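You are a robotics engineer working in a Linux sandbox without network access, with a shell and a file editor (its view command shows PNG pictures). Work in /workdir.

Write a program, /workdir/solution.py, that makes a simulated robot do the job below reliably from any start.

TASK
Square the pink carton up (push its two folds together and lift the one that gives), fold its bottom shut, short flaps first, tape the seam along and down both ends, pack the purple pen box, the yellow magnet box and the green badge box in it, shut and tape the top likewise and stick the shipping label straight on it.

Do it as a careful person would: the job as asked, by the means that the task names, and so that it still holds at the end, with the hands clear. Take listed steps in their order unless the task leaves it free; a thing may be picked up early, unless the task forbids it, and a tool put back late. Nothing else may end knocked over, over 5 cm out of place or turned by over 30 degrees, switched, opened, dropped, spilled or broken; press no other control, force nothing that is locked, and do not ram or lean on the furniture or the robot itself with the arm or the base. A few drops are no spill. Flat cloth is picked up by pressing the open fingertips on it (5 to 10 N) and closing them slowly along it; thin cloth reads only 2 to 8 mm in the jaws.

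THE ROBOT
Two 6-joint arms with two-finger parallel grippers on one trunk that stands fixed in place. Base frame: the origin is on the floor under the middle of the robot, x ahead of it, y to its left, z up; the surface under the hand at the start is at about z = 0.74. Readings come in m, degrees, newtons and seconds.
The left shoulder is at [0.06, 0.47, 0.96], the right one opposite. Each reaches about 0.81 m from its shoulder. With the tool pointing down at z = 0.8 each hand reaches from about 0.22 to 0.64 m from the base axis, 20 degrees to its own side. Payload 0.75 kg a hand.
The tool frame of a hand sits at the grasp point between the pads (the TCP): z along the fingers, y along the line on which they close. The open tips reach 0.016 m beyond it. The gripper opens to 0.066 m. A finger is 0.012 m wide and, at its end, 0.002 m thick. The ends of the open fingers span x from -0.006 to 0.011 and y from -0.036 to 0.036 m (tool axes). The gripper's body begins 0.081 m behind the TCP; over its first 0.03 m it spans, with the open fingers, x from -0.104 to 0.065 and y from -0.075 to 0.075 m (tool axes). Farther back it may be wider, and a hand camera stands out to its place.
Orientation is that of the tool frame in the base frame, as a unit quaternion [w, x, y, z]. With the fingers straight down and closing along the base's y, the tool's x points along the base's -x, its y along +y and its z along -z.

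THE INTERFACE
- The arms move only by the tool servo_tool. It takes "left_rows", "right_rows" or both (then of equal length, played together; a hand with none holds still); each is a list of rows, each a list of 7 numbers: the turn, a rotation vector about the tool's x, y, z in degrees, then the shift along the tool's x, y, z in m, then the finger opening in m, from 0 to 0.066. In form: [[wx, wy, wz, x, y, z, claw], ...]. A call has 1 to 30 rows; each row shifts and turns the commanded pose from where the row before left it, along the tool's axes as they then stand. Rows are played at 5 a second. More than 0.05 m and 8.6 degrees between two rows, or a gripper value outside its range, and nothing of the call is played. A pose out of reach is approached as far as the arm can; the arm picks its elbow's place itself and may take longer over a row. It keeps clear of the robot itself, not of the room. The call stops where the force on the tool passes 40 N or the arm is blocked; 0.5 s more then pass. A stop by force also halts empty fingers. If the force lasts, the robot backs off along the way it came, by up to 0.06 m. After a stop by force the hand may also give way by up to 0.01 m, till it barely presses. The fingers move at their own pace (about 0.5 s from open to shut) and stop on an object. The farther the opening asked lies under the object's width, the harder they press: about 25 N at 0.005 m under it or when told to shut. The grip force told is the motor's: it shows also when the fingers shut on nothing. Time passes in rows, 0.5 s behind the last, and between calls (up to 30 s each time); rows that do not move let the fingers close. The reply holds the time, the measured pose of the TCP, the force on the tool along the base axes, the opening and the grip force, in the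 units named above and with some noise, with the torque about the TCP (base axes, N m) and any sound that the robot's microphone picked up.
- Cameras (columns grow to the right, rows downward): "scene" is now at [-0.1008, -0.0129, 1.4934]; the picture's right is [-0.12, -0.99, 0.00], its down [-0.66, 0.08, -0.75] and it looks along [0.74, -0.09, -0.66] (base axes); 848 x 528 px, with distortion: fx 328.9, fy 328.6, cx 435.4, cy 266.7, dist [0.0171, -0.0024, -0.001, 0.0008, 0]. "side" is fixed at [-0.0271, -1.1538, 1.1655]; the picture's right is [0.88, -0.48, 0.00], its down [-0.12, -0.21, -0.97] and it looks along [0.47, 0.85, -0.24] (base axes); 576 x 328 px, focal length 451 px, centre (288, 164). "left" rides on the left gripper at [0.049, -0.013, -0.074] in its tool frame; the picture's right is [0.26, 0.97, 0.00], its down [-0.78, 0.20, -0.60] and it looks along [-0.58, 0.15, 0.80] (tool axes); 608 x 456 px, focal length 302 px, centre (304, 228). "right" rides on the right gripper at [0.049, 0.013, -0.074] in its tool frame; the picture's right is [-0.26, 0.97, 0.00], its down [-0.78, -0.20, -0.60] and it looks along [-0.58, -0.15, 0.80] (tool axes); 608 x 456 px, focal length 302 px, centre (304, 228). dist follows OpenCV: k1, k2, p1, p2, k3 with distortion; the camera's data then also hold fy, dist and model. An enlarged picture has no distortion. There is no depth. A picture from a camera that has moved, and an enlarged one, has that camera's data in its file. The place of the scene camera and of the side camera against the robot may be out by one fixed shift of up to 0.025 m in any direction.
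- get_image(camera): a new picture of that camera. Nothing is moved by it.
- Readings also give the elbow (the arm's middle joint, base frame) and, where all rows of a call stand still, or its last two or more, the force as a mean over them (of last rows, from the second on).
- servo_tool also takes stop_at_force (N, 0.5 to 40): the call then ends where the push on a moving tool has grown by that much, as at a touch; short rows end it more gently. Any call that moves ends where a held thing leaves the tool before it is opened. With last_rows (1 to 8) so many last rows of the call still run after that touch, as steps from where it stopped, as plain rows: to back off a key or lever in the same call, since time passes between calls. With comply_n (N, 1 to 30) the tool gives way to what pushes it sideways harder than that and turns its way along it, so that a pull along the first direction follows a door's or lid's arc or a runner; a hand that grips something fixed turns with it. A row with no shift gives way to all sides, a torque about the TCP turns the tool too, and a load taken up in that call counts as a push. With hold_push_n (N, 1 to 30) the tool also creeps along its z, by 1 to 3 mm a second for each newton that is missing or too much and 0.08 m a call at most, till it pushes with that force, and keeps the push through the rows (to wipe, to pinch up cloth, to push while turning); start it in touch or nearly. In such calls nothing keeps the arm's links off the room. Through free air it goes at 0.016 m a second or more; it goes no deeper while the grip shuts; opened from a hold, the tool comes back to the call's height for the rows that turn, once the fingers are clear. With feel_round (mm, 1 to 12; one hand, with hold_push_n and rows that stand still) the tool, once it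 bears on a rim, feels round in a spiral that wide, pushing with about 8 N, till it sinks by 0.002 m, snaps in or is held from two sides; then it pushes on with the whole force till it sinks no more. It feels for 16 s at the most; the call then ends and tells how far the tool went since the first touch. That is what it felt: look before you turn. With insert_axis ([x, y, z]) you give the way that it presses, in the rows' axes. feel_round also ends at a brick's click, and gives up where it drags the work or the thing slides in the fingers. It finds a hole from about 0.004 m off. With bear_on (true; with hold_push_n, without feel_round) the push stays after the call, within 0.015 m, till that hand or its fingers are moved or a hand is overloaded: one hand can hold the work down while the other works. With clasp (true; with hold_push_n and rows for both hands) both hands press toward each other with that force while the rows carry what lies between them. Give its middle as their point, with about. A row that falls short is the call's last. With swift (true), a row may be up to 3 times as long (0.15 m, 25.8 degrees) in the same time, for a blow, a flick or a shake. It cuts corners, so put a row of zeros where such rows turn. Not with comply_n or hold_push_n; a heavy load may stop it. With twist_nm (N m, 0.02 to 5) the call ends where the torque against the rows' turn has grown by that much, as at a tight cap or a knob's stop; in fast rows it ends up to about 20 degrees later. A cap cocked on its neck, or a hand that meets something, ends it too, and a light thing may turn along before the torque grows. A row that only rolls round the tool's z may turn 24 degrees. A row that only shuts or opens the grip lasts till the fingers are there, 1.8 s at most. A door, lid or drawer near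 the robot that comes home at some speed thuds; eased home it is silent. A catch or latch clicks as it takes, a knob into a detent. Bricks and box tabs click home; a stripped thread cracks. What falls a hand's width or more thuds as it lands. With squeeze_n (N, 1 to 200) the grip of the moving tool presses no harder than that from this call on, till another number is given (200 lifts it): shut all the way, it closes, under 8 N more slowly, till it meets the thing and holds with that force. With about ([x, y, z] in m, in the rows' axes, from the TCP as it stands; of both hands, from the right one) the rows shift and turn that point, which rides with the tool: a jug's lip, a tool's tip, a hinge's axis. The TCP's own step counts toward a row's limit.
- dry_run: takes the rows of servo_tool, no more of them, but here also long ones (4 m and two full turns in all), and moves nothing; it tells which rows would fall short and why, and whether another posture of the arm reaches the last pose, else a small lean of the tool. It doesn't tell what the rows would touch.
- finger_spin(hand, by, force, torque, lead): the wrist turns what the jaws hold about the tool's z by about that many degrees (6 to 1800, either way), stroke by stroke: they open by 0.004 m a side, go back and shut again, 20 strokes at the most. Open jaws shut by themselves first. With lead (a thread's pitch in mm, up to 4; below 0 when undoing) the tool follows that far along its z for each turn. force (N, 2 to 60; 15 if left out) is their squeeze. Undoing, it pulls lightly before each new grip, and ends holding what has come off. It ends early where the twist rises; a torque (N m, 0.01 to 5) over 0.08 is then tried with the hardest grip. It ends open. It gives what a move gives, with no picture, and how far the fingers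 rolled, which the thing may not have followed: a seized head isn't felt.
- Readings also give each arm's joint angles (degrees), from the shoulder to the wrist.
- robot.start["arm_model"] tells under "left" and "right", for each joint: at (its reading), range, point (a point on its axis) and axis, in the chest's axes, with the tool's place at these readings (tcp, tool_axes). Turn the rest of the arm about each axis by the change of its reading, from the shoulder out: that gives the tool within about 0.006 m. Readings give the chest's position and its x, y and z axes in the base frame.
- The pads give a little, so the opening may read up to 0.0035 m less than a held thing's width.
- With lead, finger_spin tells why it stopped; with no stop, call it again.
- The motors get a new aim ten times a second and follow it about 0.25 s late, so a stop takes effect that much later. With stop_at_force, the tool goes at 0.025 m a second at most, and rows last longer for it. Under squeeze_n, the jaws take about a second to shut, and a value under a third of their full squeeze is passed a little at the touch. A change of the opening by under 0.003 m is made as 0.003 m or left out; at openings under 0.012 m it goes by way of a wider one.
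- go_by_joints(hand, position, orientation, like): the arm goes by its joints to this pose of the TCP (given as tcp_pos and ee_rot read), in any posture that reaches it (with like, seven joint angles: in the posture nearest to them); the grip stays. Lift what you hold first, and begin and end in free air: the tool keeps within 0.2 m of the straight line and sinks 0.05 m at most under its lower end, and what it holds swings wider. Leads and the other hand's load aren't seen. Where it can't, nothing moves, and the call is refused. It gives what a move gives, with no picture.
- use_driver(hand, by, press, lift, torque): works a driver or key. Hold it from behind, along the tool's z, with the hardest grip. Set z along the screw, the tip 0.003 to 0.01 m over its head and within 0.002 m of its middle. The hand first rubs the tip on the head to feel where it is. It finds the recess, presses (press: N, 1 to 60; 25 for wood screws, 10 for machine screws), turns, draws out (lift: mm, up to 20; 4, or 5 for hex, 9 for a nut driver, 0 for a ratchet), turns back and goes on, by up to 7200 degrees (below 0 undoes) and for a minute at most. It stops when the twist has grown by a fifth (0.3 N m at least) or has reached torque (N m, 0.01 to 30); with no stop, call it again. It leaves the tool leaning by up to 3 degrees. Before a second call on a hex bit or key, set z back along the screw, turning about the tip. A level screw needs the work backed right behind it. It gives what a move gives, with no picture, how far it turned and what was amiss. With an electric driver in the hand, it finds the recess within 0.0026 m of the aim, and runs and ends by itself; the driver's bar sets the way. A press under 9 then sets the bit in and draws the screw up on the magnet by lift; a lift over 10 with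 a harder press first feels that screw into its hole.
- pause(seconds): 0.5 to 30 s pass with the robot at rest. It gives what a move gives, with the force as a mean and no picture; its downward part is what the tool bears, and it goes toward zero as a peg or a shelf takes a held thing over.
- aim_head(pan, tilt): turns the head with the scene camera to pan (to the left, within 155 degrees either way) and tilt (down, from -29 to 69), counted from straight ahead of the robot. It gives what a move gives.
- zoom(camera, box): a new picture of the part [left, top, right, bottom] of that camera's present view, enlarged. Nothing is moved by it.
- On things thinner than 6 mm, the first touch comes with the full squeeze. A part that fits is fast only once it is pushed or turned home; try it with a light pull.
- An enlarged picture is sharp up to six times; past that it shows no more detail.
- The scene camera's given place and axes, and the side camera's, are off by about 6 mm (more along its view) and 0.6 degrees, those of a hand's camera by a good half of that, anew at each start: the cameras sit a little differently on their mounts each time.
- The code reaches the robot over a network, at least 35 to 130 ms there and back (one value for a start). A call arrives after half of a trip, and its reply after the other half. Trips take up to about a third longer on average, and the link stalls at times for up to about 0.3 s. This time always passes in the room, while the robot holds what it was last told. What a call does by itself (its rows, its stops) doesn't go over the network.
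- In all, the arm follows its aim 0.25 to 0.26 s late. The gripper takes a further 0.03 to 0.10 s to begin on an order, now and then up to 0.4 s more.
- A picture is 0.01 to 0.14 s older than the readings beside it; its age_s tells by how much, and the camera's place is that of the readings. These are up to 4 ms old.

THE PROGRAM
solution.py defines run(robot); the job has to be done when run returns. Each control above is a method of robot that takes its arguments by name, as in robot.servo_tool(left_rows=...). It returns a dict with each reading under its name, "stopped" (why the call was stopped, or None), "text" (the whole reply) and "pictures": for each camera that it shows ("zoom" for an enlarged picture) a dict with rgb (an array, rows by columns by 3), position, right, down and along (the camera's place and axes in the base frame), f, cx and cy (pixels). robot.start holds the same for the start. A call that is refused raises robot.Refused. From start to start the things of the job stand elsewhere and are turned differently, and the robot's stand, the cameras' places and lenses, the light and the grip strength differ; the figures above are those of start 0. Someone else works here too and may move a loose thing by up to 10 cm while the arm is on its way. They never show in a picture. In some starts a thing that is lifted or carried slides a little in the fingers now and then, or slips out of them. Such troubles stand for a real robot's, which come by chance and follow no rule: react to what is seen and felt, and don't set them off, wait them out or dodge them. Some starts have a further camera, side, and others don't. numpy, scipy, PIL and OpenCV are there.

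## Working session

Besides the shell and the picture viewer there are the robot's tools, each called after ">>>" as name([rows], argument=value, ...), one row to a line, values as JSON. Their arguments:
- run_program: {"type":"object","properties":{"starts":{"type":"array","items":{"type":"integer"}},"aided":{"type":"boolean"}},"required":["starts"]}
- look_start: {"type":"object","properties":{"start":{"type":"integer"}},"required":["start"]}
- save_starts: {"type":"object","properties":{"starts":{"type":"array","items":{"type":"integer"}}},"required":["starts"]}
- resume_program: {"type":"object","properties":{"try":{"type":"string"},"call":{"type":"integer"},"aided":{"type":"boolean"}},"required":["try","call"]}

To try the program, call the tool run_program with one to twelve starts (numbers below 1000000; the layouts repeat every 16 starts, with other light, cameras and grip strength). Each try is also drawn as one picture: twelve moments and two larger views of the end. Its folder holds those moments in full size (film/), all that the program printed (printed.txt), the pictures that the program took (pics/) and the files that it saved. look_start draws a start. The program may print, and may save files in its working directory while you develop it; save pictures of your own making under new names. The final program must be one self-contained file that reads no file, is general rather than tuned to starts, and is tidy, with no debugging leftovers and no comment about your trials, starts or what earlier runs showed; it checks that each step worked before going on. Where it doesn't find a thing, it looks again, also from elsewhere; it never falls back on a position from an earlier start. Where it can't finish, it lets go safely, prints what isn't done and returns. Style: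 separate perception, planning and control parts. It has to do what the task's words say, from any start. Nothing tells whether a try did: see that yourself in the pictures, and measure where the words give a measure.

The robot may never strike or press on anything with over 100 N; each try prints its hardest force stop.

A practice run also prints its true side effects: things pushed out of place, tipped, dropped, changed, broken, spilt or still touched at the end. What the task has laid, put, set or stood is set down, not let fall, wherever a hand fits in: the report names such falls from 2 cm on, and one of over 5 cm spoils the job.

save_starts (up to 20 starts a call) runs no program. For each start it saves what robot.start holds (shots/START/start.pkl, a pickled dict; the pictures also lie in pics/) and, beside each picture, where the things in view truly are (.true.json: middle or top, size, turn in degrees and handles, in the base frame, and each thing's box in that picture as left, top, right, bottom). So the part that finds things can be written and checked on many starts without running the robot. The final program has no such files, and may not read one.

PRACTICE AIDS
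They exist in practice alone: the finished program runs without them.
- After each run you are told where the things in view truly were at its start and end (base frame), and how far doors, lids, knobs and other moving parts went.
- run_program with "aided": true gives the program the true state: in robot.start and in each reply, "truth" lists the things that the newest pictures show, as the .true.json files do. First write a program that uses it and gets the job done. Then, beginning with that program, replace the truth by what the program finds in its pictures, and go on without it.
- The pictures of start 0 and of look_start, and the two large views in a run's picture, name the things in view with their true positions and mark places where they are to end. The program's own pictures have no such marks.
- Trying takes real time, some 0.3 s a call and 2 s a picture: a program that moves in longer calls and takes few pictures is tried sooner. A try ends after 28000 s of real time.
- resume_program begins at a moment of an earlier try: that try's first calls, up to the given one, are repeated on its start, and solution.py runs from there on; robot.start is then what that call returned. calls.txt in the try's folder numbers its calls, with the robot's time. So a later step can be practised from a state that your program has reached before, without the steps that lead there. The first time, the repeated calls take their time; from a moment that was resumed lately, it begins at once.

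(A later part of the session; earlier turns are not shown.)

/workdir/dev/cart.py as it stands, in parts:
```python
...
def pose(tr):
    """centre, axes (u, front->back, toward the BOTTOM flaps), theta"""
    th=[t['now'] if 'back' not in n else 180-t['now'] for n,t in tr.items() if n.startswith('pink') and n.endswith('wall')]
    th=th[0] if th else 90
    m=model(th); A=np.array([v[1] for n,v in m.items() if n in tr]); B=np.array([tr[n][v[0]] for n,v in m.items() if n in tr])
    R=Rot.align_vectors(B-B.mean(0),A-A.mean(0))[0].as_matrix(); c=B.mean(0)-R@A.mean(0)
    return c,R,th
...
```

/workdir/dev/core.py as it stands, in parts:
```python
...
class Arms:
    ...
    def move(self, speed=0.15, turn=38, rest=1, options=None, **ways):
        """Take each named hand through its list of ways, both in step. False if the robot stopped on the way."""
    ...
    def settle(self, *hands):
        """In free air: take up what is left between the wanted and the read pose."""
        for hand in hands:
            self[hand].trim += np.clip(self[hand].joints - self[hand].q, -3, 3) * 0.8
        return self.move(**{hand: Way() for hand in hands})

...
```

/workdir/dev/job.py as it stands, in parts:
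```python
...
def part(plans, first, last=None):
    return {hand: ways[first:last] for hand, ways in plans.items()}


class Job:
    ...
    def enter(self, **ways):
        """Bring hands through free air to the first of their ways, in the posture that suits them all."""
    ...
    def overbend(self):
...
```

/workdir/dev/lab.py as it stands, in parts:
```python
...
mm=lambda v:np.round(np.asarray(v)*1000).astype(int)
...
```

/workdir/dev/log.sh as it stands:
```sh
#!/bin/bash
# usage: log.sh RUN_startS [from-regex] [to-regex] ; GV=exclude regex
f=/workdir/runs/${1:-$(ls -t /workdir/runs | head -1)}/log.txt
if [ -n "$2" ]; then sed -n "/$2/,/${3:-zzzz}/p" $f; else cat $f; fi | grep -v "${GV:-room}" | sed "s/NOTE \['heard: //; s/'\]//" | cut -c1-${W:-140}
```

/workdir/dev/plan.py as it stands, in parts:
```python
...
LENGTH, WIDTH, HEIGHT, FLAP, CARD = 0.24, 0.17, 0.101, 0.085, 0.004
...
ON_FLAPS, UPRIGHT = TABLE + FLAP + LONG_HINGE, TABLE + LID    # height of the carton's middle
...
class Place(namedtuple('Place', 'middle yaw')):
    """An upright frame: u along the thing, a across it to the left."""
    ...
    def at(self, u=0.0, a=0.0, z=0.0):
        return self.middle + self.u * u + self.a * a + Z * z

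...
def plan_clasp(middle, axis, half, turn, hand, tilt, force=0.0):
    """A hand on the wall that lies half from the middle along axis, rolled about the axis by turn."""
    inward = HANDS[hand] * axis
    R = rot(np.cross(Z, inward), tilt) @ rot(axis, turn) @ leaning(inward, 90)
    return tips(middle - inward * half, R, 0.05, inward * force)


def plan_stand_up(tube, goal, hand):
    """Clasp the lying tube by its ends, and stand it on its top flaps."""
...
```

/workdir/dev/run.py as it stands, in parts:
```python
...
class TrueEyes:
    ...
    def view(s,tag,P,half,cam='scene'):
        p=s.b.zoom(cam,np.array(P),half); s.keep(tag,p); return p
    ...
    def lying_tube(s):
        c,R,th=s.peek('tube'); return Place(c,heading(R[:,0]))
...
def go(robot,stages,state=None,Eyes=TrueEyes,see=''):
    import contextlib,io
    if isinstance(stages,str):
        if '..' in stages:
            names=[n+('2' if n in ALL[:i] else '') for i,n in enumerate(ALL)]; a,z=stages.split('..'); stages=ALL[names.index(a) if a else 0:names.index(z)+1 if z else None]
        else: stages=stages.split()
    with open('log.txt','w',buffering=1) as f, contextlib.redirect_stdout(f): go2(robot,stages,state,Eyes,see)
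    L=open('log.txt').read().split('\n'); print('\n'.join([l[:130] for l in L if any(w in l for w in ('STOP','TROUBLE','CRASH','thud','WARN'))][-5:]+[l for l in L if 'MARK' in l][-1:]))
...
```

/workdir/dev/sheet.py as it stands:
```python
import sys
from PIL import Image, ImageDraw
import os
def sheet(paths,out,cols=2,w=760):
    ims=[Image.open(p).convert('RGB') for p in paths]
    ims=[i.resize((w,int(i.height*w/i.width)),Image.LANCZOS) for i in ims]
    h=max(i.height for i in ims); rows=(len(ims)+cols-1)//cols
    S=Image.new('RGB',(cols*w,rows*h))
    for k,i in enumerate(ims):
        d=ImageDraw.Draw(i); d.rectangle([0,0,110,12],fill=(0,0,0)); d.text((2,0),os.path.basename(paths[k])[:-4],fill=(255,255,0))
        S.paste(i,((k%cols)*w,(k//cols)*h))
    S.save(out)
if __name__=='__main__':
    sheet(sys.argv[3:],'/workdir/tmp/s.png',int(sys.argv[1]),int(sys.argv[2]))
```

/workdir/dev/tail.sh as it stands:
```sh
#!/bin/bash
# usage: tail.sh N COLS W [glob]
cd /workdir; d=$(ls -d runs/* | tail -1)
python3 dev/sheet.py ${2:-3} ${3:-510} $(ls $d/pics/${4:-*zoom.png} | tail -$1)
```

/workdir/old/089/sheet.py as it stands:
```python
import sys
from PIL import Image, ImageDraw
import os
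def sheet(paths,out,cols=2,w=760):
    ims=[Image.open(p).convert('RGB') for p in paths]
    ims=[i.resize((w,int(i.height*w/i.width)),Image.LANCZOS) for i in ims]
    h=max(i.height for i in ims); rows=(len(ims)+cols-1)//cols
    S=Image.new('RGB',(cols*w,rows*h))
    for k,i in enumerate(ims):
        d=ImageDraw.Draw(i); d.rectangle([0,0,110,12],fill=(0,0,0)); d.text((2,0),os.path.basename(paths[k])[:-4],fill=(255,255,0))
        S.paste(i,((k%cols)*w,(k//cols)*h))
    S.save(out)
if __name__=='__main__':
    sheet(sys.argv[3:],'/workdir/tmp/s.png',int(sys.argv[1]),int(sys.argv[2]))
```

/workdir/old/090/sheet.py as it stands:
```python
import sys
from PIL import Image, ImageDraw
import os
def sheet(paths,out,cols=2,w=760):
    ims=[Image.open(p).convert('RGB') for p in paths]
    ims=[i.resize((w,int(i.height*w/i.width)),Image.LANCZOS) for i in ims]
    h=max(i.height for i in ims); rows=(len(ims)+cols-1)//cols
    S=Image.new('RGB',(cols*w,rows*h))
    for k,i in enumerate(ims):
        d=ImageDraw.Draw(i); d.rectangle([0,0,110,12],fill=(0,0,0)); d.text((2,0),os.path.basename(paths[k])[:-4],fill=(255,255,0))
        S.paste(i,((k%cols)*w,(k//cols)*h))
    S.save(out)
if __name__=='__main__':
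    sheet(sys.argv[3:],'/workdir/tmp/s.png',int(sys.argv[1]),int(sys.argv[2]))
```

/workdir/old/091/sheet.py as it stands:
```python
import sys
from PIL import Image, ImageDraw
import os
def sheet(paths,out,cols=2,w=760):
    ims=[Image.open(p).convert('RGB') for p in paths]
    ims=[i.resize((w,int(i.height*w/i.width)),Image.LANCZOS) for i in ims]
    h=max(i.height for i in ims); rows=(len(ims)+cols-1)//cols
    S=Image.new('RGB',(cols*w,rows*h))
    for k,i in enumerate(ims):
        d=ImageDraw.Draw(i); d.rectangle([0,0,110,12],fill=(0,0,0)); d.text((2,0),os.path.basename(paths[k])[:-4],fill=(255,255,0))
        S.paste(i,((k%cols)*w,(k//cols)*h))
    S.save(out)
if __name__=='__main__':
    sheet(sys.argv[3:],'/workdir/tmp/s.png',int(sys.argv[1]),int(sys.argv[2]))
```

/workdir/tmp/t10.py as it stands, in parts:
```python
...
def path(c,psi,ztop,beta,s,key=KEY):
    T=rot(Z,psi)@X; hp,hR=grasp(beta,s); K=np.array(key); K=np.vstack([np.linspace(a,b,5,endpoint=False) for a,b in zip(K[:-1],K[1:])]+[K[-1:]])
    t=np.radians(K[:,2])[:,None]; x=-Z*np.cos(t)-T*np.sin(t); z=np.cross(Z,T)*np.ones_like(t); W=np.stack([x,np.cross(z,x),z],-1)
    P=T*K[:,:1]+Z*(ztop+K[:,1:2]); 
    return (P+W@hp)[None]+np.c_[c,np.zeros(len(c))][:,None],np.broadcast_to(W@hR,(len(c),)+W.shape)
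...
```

View /workdir/tmp/s.png

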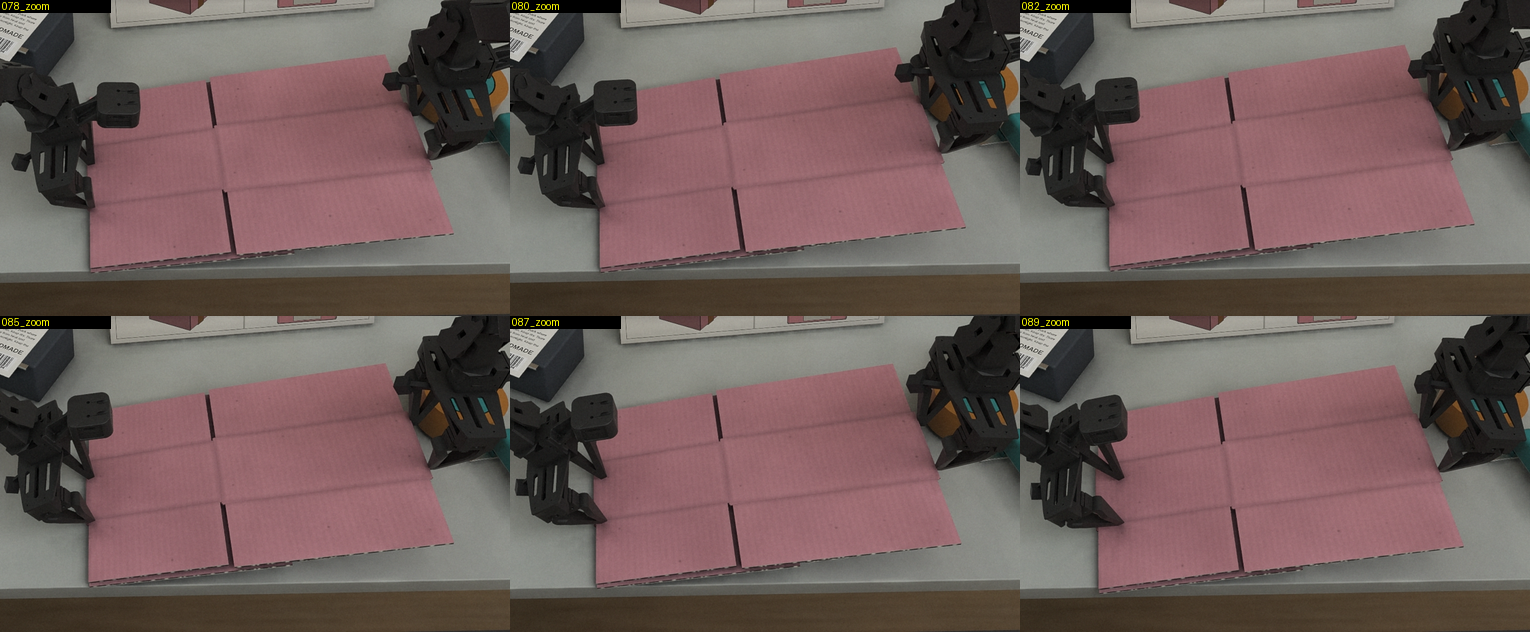

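```bash
cd /workdir; cat > solution.py <<'E'
import sys; sys.path.insert(0,'/workdir/dev')
from run import *
def clasp(self):
    arms=self.arms; tube=self.eyes.lying_tube(); B=np.array([tube.u,tube.a,Z])
    half, middle = LENGTH / 2 + CARD, tube.at(z=0.008)
    def see(tag):
        self.eyes.view(tag,tube.middle,0.22); c,R,th=cart.pose(arms.tr); l,r=arms['left'],arms['right']
        print(tag,'th %.0f'%th,'c',mm(B@(c-tube.middle)),'rootpitch %.0f'%np.degrees(np.arcsin(R[2,0])),'L',mm(B@(l.tip-tube.middle)),'R',mm(B@(r.tip-tube.middle)),'F',np.round(B@l.force).astype(int),np.round(B@r.force).astype(int))
    goal=Place(np.array([self.front + 0.01, -0.07, ON_FLAPS]), -72)
    plans = {hand: plan_stand_up(tube, goal, hand) for hand in HANDS}
    self.enter(**plans); arms.move(**job.part(plans,1,2)); arms.settle(*HANDS); see('out')
    for h,f in ((0.01,0),(0,0),(0,1),(0,2),(0,3),(0,4),(0,5),(0,6)):
        arms.move(**{hand:plan_clasp(middle,tube.u,half+h,0,hand,15,f) for hand in HANDS},speed=0.04); see('%g %g'%(h,f))
def run(robot): go(robot,[clasp],'/workdir/runs/091_start5/overbend.pkl')
E
```

```text
(no output)
```

>>> resume_program(try="091_start5", call=75, aided=true)

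```text
start 5: the program ran to its end; ended at 127 s after 24 calls; force stops 0; side effects: order carton right is still touched; order carton left is still touched; picture: runs/093_start5/film.png
truly, at the start (base frame, m): pink carton middle [0.401, -0.122, 0.742], turned -82.0 degrees; purple pen box middle [0.436, 0.176, 0.755], turned -10.0 degrees; pink carton inside top [0.357, -0.128, 0.828], turned -82.0 degrees; yellow magnet box middle [0.483, 0.081, 0.756], turned -35.0 degrees; green badge box middle [0.449, 0.291, 0.758], turned 64.0 degrees; shipping label middle [0.629, 0.096, 0.815], turned -72.0 degrees; pink carton left bottom flap middle [0.307, -0.1, 0.749], turned to 0.0 degrees (shut 90.0, open 0.0); pink carton front bottom flap middle [0.308, -0.135, 0.742], turned to 0.0 degrees (shut 90.0, open 0.0); pink carton left wall middle [0.396, -0.087, 0.749], turned to 2.0 degrees (shut 90.0, open 0.0); pink carton back bottom flap middle [0.332, -0.303, 0.752], turned to 0.0 degrees (shut 90.0, open 0.0); pink carton back wall middle [0.425, -0.29, 0.752], turned to 178.0 degrees (shut 90.0, open 0.0); pink carton left top flap middle [0.485, -0.074, 0.749], turned to 0.0 degrees (shut 90.0, open 0.0); pink carton front top flap middle [0.494, -0.108, 0.742], turned to 0.0 degrees (shut 90.0, open 0.0); pink carton right bottom flap middle [0.341, -0.337, 0.745], turned to -0.0 degrees (shut 90.0, open 0.0); pink carton right wall middle [0.43, -0.325, 0.745], turned to 2.0 degrees (shut 90.0, open 0.0); pink carton back top flap middle [0.518, -0.276, 0.752], turned to 0.0 degrees (shut 90.0, open 0.0)
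truly, at the end (base frame, m): pink carton middle [0.397, -0.145, 0.773], turned -87.0 degrees; purple pen box middle [0.46, 0.398, 0.755], turned -15.0 degrees; pink carton inside top [0.351, -0.125, 0.856], turned -87.0 degrees; yellow magnet box middle [0.383, 0.348, 0.756], turned -15.0 degrees; green badge box middle [0.449, 0.291, 0.758], turned 64.0 degrees; shipping label middle [0.629, 0.096, 0.815], turned -72.0 degrees; pink carton left wall middle [0.393, -0.067, 0.82], turned to 47.2 degrees (shut 90.0, open 0.0); pink carton right wall middle [0.405, -0.302, 0.88], turned to 47.2 degrees (shut 90.0, open 0.0); pink carton left top flap middle [0.483, -0.062, 0.82], turned to 0.0 degrees (shut 90.0, open 0.0); pink carton left bottom flap middle [0.303, -0.072, 0.82], turned to -0.1 degrees (shut 90.0, open 0.0); pink carton right bottom flap middle [0.316, -0.306, 0.88], turned to 0.4 degrees (shut 90.0, open 0.0); pink carton right top flap middle [0.495, -0.297, 0.88], turned to -0.0 degrees (shut 90.0, open 0.0); pink carton back wall middle [0.401, -0.223, 0.927], turned to 132.8 degrees (shut 90.0, open 0.0); pink carton front top flap middle [0.491, -0.14, 0.773], turned to 0.3 degrees (shut 90.0, open 0.0); pink carton front bottom flap middle [0.304, -0.15, 0.773], turned to 1.1 degrees (shut 90.0, open 0.0); pink carton back bottom flap middle [0.308, -0.228, 0.927], turned to 0.0 degrees (shut 90.0, open 0.0)
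truly, parts that move: pink carton left bottom flap turns from 90 (shut) to 0 (open) degrees: 0 at the start, -0.1 to 0 on the way, -0.1 at the end; pink carton front bottom flap turns from 90 (shut) to 0 (open) degrees: 0 at the start, 0 to 2 on the way, 1.1 at the end; pink carton left wall turns from 90 (shut) to 0 (open) degrees: 2 at the start, 2 to 135 on the way, 47.2 at the end; pink carton back bottom flap turns from 90 (shut) to 0 (open) degrees: 0 at the start, 0 to 0 on the way, 0 at the end; pink carton back wall turns from 90 (shut) to 0 (open) degrees: 178 at the start, 45 to 178 on the way, 132.8 at the end; pink carton left top flap turns from 90 (shut) to 0 (open) degrees: 0 at the start, 0 to 0 on the way, 0 at the end; pink carton front top flap turns from 90 (shut) to 0 (open) degrees: 0 at the start, 0 to 0.3 on the way, 0.3 at the end; pink carton right bottom flap turns from 90 (shut) to 0 (open) degrees: -0 at the start, -0 to 0.4 on the way, 0.4 at the end
MARK clasp call 99 t 127.2
```

```bash
cd /workdir; dev/log.sh; dev/tail.sh 6 3 510
```

```text
tube C [ 420 -183  828] hd -85 e [-1.   -0.09 -0.  ] th 90 
out th 90 c [0 0 0] rootpitch -0 L [-149    0    9] R [149  -1   7] F [-2 -1  2] [ 0 -2  1]
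0.01 0 th 90 c [-4  0  0] rootpitch -0 L [-133    2    8] R [134  -1   5] F [-2 -3  1] [ 1  3 -2]
0 0 th 75 c [-7  5 -1] rootpitch 1 L [-127    8    7] R [129   0   6] F [-5 -2  0] [ 5  2 -3]
0 1 th 66 c [-4 -1 10] rootpitch 7 L [-123    2    7] R [124  -2   6] F [-4 -1  2] [ 2  1 -2]
0 2 th 60 c [-4 -4 15] rootpitch 10 L [-121    0    7] R [118  -3   6] F [-4 -2  1] [ 3  1 -2]
0 3 th 57 c [-3 -7 16] rootpitch 11 L [-119   -3    7] R [116  -4   7] F [-3 -1  2] [ 3  2 -3]
0 4 th 53 c [ -1 -13  19] rootpitch 13 L [-116   -8    8] R [112  -5   8] F [-2  0  0] [ 2  1 -2]
0 5 th 49 c [  0 -19  19] rootpitch 14 L [-112  -14    8] R [110  -7   8] F [-3 -1  0] [ 3  2 -3]
0 6 th 47 c [ -1 -21  22] rootpitch 15 L [-112  -15    8] R [105  -8   8] F [-4 -1  0] [ 2  1 -2]
MARK clasp call 99 t 127.2
```

View /workdir/tmp/s.png

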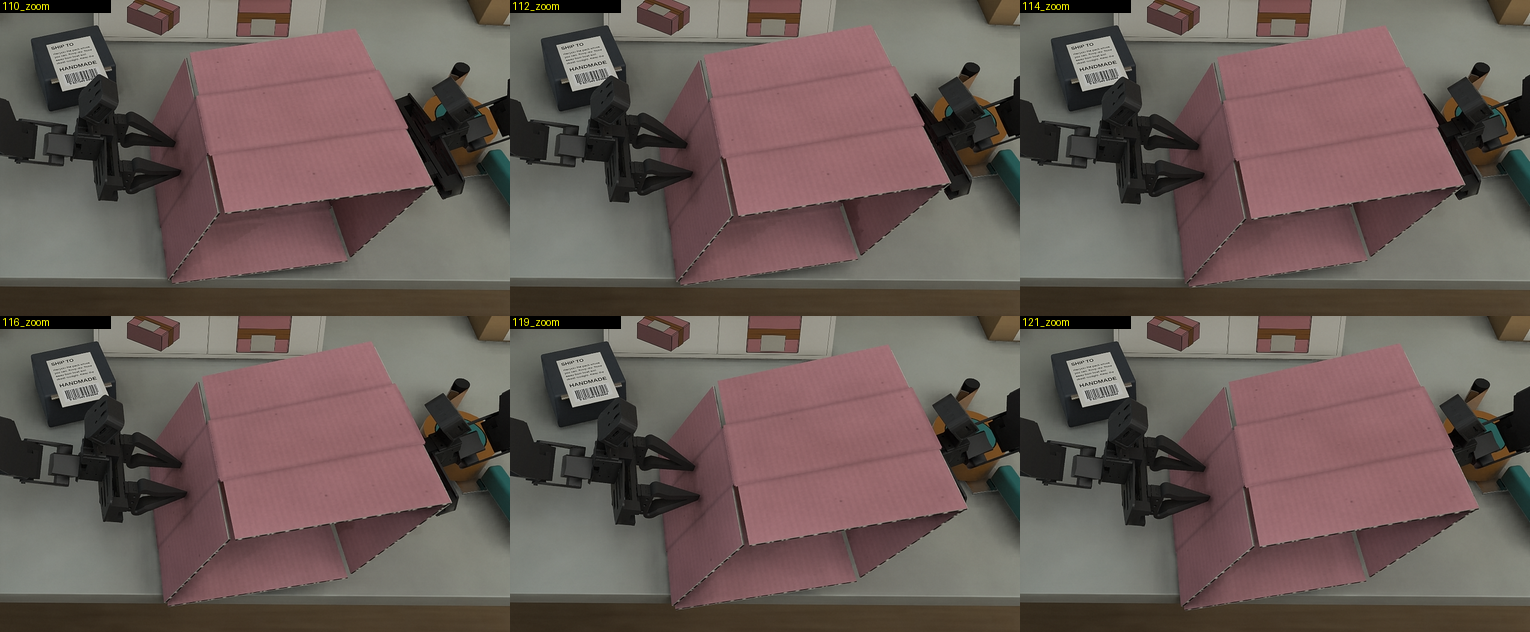

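```bash
cd /workdir; ls dev; wc -l dev/*.py
```

```text
__pycache__
bot.py
cam.py
cart.py
core.py
geo.py
go.sh
gunx.py
job.py
kin.py
lab.py
last.sh
log.sh
plan.py
pr.sh
run.py
sheet.py
snap.sh
tail.sh
tp.py
  108 dev/bot.py
   30 dev/cam.py
   25 dev/cart.py
  273 dev/core.py
   96 dev/geo.py
   22 dev/gunx.py
  417 dev/job.py
   46 dev/kin.py
   38 dev/lab.py
  354 dev/plan.py
   87 dev/run.py
   14 dev/sheet.py
   15 dev/tp.py
 1525 total
```

```bash
cd /workdir; cat dev/core.py
```

```text
from collections import namedtuple

import cv2
import numpy as np
from scipy.spatial.transform import Rotation

X, Y, Z = np.eye(3)
HANDS = {'left': 1, 'right': -1}
OPEN, SHUT, TIP = 0.066, 0.0, 0.016


class Trouble(Exception):
    """A step did not work, and the job cannot go on."""


# ---------------------------------------------------------------- geometry

def unit(v):
    v = np.asarray(v, float)
    return v / np.linalg.norm(v)


def rot(axis, degrees):
    x, y, z = unit(axis)
    k = np.array([[0, -z, y], [z, 0, -x], [-y, x, 0]])
    a = np.radians(degrees)
    return np.eye(3) + np.sin(a) * k + (1 - np.cos(a)) * k @ k


def sind(a):
    return np.sin(np.radians(a))


def cosd(a):
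    return np.cos(np.radians(a))


def wrap(a, period=360):
    return (a + period / 2) % period - period / 2


def heading(v):
    return np.degrees(np.arctan2(v[1], v[0]))


def along(degrees):
    return np.array([cosd(degrees), sind(degrees), 0])


def rotvec(R):
    return Rotation.from_matrix(R).as_rotvec(degrees=True)


def turned(v):
    return Rotation.from_rotvec(v, degrees=True).as_matrix()


def angle_between(A, B):
    return np.linalg.norm(rotvec(A.T @ B))


def slerp(A, B, t):
    return A @ turned(rotvec(A.T @ B) * t)


def frame(z, x=None, y=None):
    """Tool axes with the fingers along z, and x or y as near to the given direction as may be."""
    z = unit(z)
    x = np.cross(y, z) if x is None else np.asarray(x, float)
    x = unit(x - z * (x @ z))
    return np.column_stack([x, np.cross(z, x), z])


def leaning(direction, lean):
    """Tool axes with the fingers lean degrees from straight down toward direction, the hand's camera below."""
    return frame(direction * sind(lean) - Z * cosd(lean), x=-direction * cosd(lean) - Z * sind(lean))


# -------------------------------------------------------------- kinematics

UPPER_ARM, FOREARM, WRIST, ELBOW_BEND = 0.3059, 0.300, 0.1997, 11.27
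JOINT_RANGE = np.array([[-175, 175], [-104, 70], [25, 178], [-175, 175], [-105, 126], [-175, 175]], float)
JOINT_STIFFNESS = np.array([45, 250, 230, 35, 70, 35])     # N m per radian
JOINT_LAG = np.array([0.25, 0.5, 0.45, 0.25, 0.25, 0.25])  # degrees by which friction holds a joint back
LINK_WEIGHTS = (7.5, 4.0, 1.8)                             # N at the elbow, the wrist and the TCP


def shoulder(hand):
    return np.array([0.06, 0.47 * HANDS[hand], 0.96])


def chain(hand, q):
    """The joints' axes, a point on each, and the pose of the TCP."""
    s, base = HANDS[hand], shoulder(hand)
    waist = rot(Z, -s * q[0])
    elbow = base + waist @ rot(Y, q[1] + ELBOW_BEND) @ Z * UPPER_ARM
    arm = waist @ rot(Y, q[1] + q[2])
    wrist = elbow + arm @ Z * FOREARM
    rolled = arm @ rot(Z, -s * q[3])
    R = rolled @ rot(Y, q[4]) @ rot(Z, -s * q[5])
    axes = np.array([-s * Z, waist @ Y, waist @ Y, -s * arm @ Z, rolled @ Y, -s * R @ Z])
    return axes, np.array([base, base, elbow, wrist, wrist, wrist]), wrist + R @ Z * WRIST, R


def forward(hand, q):
    return chain(hand, q)[2:]


def inverse(hand, p, R, near):
    """The joint angles for a pose, with the wrist turned most like in near; None if it is out of reach."""
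    s = HANDS[hand]
    w = p - R @ Z * WRIST - shoulder(hand)
    d = np.linalg.norm(w)
    if not 0.05 < d < UPPER_ARM + FOREARM:
        return None
    upper = np.degrees(np.arccos((UPPER_ARM ** 2 + d * d - FOREARM ** 2) / (2 * UPPER_ARM * d)))
    lower = np.degrees(np.arccos((FOREARM ** 2 + d * d - UPPER_ARM ** 2) / (2 * FOREARM * d)))
    slope = np.degrees(np.arccos(w[2] / d))
    arm = [-s * heading(w), slope - upper - ELBOW_BEND, upper + lower + ELBOW_BEND]
    M = (rot(Z, heading(w)) @ rot(Y, slope + lower)).T @ R
    bend, first, last = np.degrees(np.arccos(np.clip(M[2, 2], -1, 1))), heading(M[:, 2]), heading([-M[2, 0], M[2, 1]])
    options = [np.array(arm + [wrap(-s * (first + flip)), sign * bend, wrap(-s * (last + flip))])
               for flip, sign in ((0, 1), (180, -1))]
    return min(options, key=lambda q: np.abs(q - near)[3:].sum())


def joint_room(q):
    """Degrees left to the nearest end of a joint's range."""
    return -90.0 if q is None else np.minimum(q - JOINT_RANGE[:, 0], JOINT_RANGE[:, 1] - q).min()


def give(hand, q, loads):
    """Degrees by which the joints yield to the arm's weight and to loads: (point in the tool's axes, force)."""
    axes, points, p, R = chain(hand, q)
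    forces = [(at, -weight * Z, joints) for at, weight, joints in zip((points[2], points[3], p), LINK_WEIGHTS, (2, 3, 6))]
    forces += [(p + R @ at, force, 6) for at, force in loads]
    torque = sum((axes * np.cross(at - points, force)).sum(1) * (np.arange(6) < joints) for at, force, joints in forces)
    return np.degrees(torque / JOINT_STIFFNESS)


# ------------------------------------------------------------- arm control

Way = namedtuple('Way', 'p R grip push', defaults=(None, None, None, None))
Way.__doc__ = """Where the TCP is to be, the opening, and the force to be put on what it touches; None keeps a value."""


class Arm:
    """What one arm has been told, and how its soft joints are allowed for."""

    def __init__(self, hand, reading):
        self.hand = hand
        self.read(reading)
        self.grip = OPEN
        self.contact = Z * TIP
        self.load = []
        self.restart()

    def read(self, reading):
        w, x, y, z = reading[self.hand + '_ee_rot']
        self.p = np.array(reading[self.hand + '_tcp_pos'])
        self.R = Rotation.from_quat([x, y, z, w]).as_matrix()
        self.q = np.array(reading[self.hand + '_joint angles'])[[0, 1, 3, 4, 5, 6]]
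        self.gap = reading[self.hand + '_finger_gap']
        self.force = np.array(reading.get(self.hand + '_mean force', reading[self.hand + '_force']))

    def restart(self):
        """Take the pose that is read for the commanded one, as the robot does at the start and after a stop."""
        self.aim = (self.p, self.R)
        self.way = Way(self.p, self.R, self.grip, np.zeros(3))
        self.joints, self.drag, self.trim = self.q, np.zeros(6), np.zeros(6)

    @property
    def tip(self):
        return self.p + self.R @ self.contact

    def aim_at(self, way):
        """The pose to command so that the arm comes to rest at way."""
        q = inverse(self.hand, way.p, way.R, self.joints)
        if joint_room(q) < 0:
            raise Trouble(f'the {self.hand} arm does not reach {np.round(way.p, 3)}')
        self.drag = np.clip(self.drag + (q - self.joints) / 0.4, -1, 1)
        self.joints, self.way = q, way
        wanted = q - give(self.hand, q, self.load + [(self.contact, -way.push)]) + self.drag * JOINT_LAG + self.trim
        return forward(self.hand, np.clip(wanted, JOINT_RANGE[:, 0] - [0, 0, 8, 0, 0, 0], JOINT_RANGE[:, 1]))


def filled(way, before):
    return Way(*(old if new is None else new for new, old in zip(Way(*way), before)))


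def between(a, b, t):
    return Way(a.p + (b.p - a.p) * t, slerp(a.R, b.R, t), b.grip, a.push + (np.asarray(b.push) - a.push) * t)


class Arms:
    """Moves both arms through poses in the base frame."""

    ROW_TIME, ROWS_A_CALL, ROW_SHIFT, ROW_TURN = 0.2, 30, 0.048, 8.3

    def __init__(self, robot):
        self.robot = robot
        self.arm = {hand: Arm(hand, robot.start) for hand in HANDS}
        self.sounds = ''

    def __getitem__(self, hand):
        return self.arm[hand]

    def call(self, name, **arguments):
        reply = getattr(self.robot, name)(**arguments)
        if 'left_tcp_pos' in reply:
            for arm in self.arm.values():
                arm.read(reply)
        self.sounds += ''.join(line for line in reply['text'].split('\n') if line.startswith('heard'))
        if reply.get('stopped'):
            for arm in self.arm.values():
                arm.restart()
        return reply

    def jump(self, hand, p, R, like):
        """Go by the joints, through free air, to the posture most like the given one."""
        arm = self[hand]
        arm.joints, arm.trim = inverse(hand, p, R, np.array(like, float)), np.zeros(6)
        if arm.joints is None:
            raise Trouble(f'the {hand} arm does not reach {np.round(p, 3)}')
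        arm.drag = np.sign(arm.joints - arm.q)
        arm.aim = arm.aim_at(Way(p, R, arm.grip, np.zeros(3)))
        x, y, z, w = Rotation.from_matrix(arm.aim[1]).as_quat().tolist()
        reply = self.call('go_by_joints', hand=hand, position=arm.aim[0].tolist(), orientation=[w, x, y, z],
                          like=np.insert(arm.joints, 2, 0).tolist())
        return not reply['stopped']

    def move(self, speed=0.15, turn=38, rest=1, options=None, **ways):
        """Take each named hand through its list of ways, both in step. False if the robot stopped on the way."""
        ways = {hand: w if isinstance(w, list) else [w] for hand, w in ways.items()}
        aims = {hand: [] for hand in ways}
        for k in range(max(map(len, ways.values()))):
            legs = {hand: (self[hand].way, filled(w[min(k, len(w) - 1)], self[hand].way)) for hand, w in ways.items()}
            seconds = max(max(np.linalg.norm(b.p - a.p) / speed, angle_between(a.R, b.R) / turn,
                              np.linalg.norm(b.push - a.push) / 10) for a, b in legs.values())
            steps = max(1, int(np.ceil(seconds / self.ROW_TIME - 1e-6)))
            for i in range(1, steps + 1):
                for hand, (a, b) in legs.items():
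                    aims[hand].append((*self[hand].aim_at(between(a, b, i / steps)), b.grip))
        return self.play({hand: a + a[-1:] * rest for hand, a in aims.items()}, options or {})

    def play(self, aims, options):
        rows = {hand: [] for hand in aims}
        for targets in zip(*aims.values()):
            pairs = [(self[hand], target) for hand, target in zip(aims, targets)]
            parts = int(np.ceil(max(max(np.linalg.norm(p - arm.aim[0]) / self.ROW_SHIFT,
                                        angle_between(arm.aim[1], R) / self.ROW_TURN, 1) for arm, (p, R, _) in pairs)))
            for arm, (p, R, grip) in pairs:
                (p0, R0), step = arm.aim, rotvec(arm.aim[1].T @ R) / parts
                rows[arm.hand] += [[*step.tolist(), *((R0 @ turned(step * i)).T @ (p - p0) / parts).tolist(), float(grip)]
                                   for i in range(parts)]
                arm.aim, arm.grip = (p, R), grip
        for first in range(0, len(next(iter(rows.values()))), self.ROWS_A_CALL):
            batch = {hand + '_rows': r[first:first + self.ROWS_A_CALL] for hand, r in rows.items()}
            if self.call('servo_tool', **batch, **options)['stopped']:
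                return False
        return True

    def settle(self, *hands):
        """In free air: take up what is left between the wanted and the read pose."""
        for hand in hands:
            self[hand].trim += np.clip(self[hand].joints - self[hand].q, -3, 3) * 0.8
        return self.move(**{hand: Way() for hand in hands})

    def shift(self, hand, by, **how):
        return self.move(**{hand: Way(self[hand].way.p + by)}, **how)

    def fingers(self, hand, opening, squeeze=200):
        return self.move(**{hand: Way(grip=opening)}, rest=0, options={'squeeze_n': squeeze})
```

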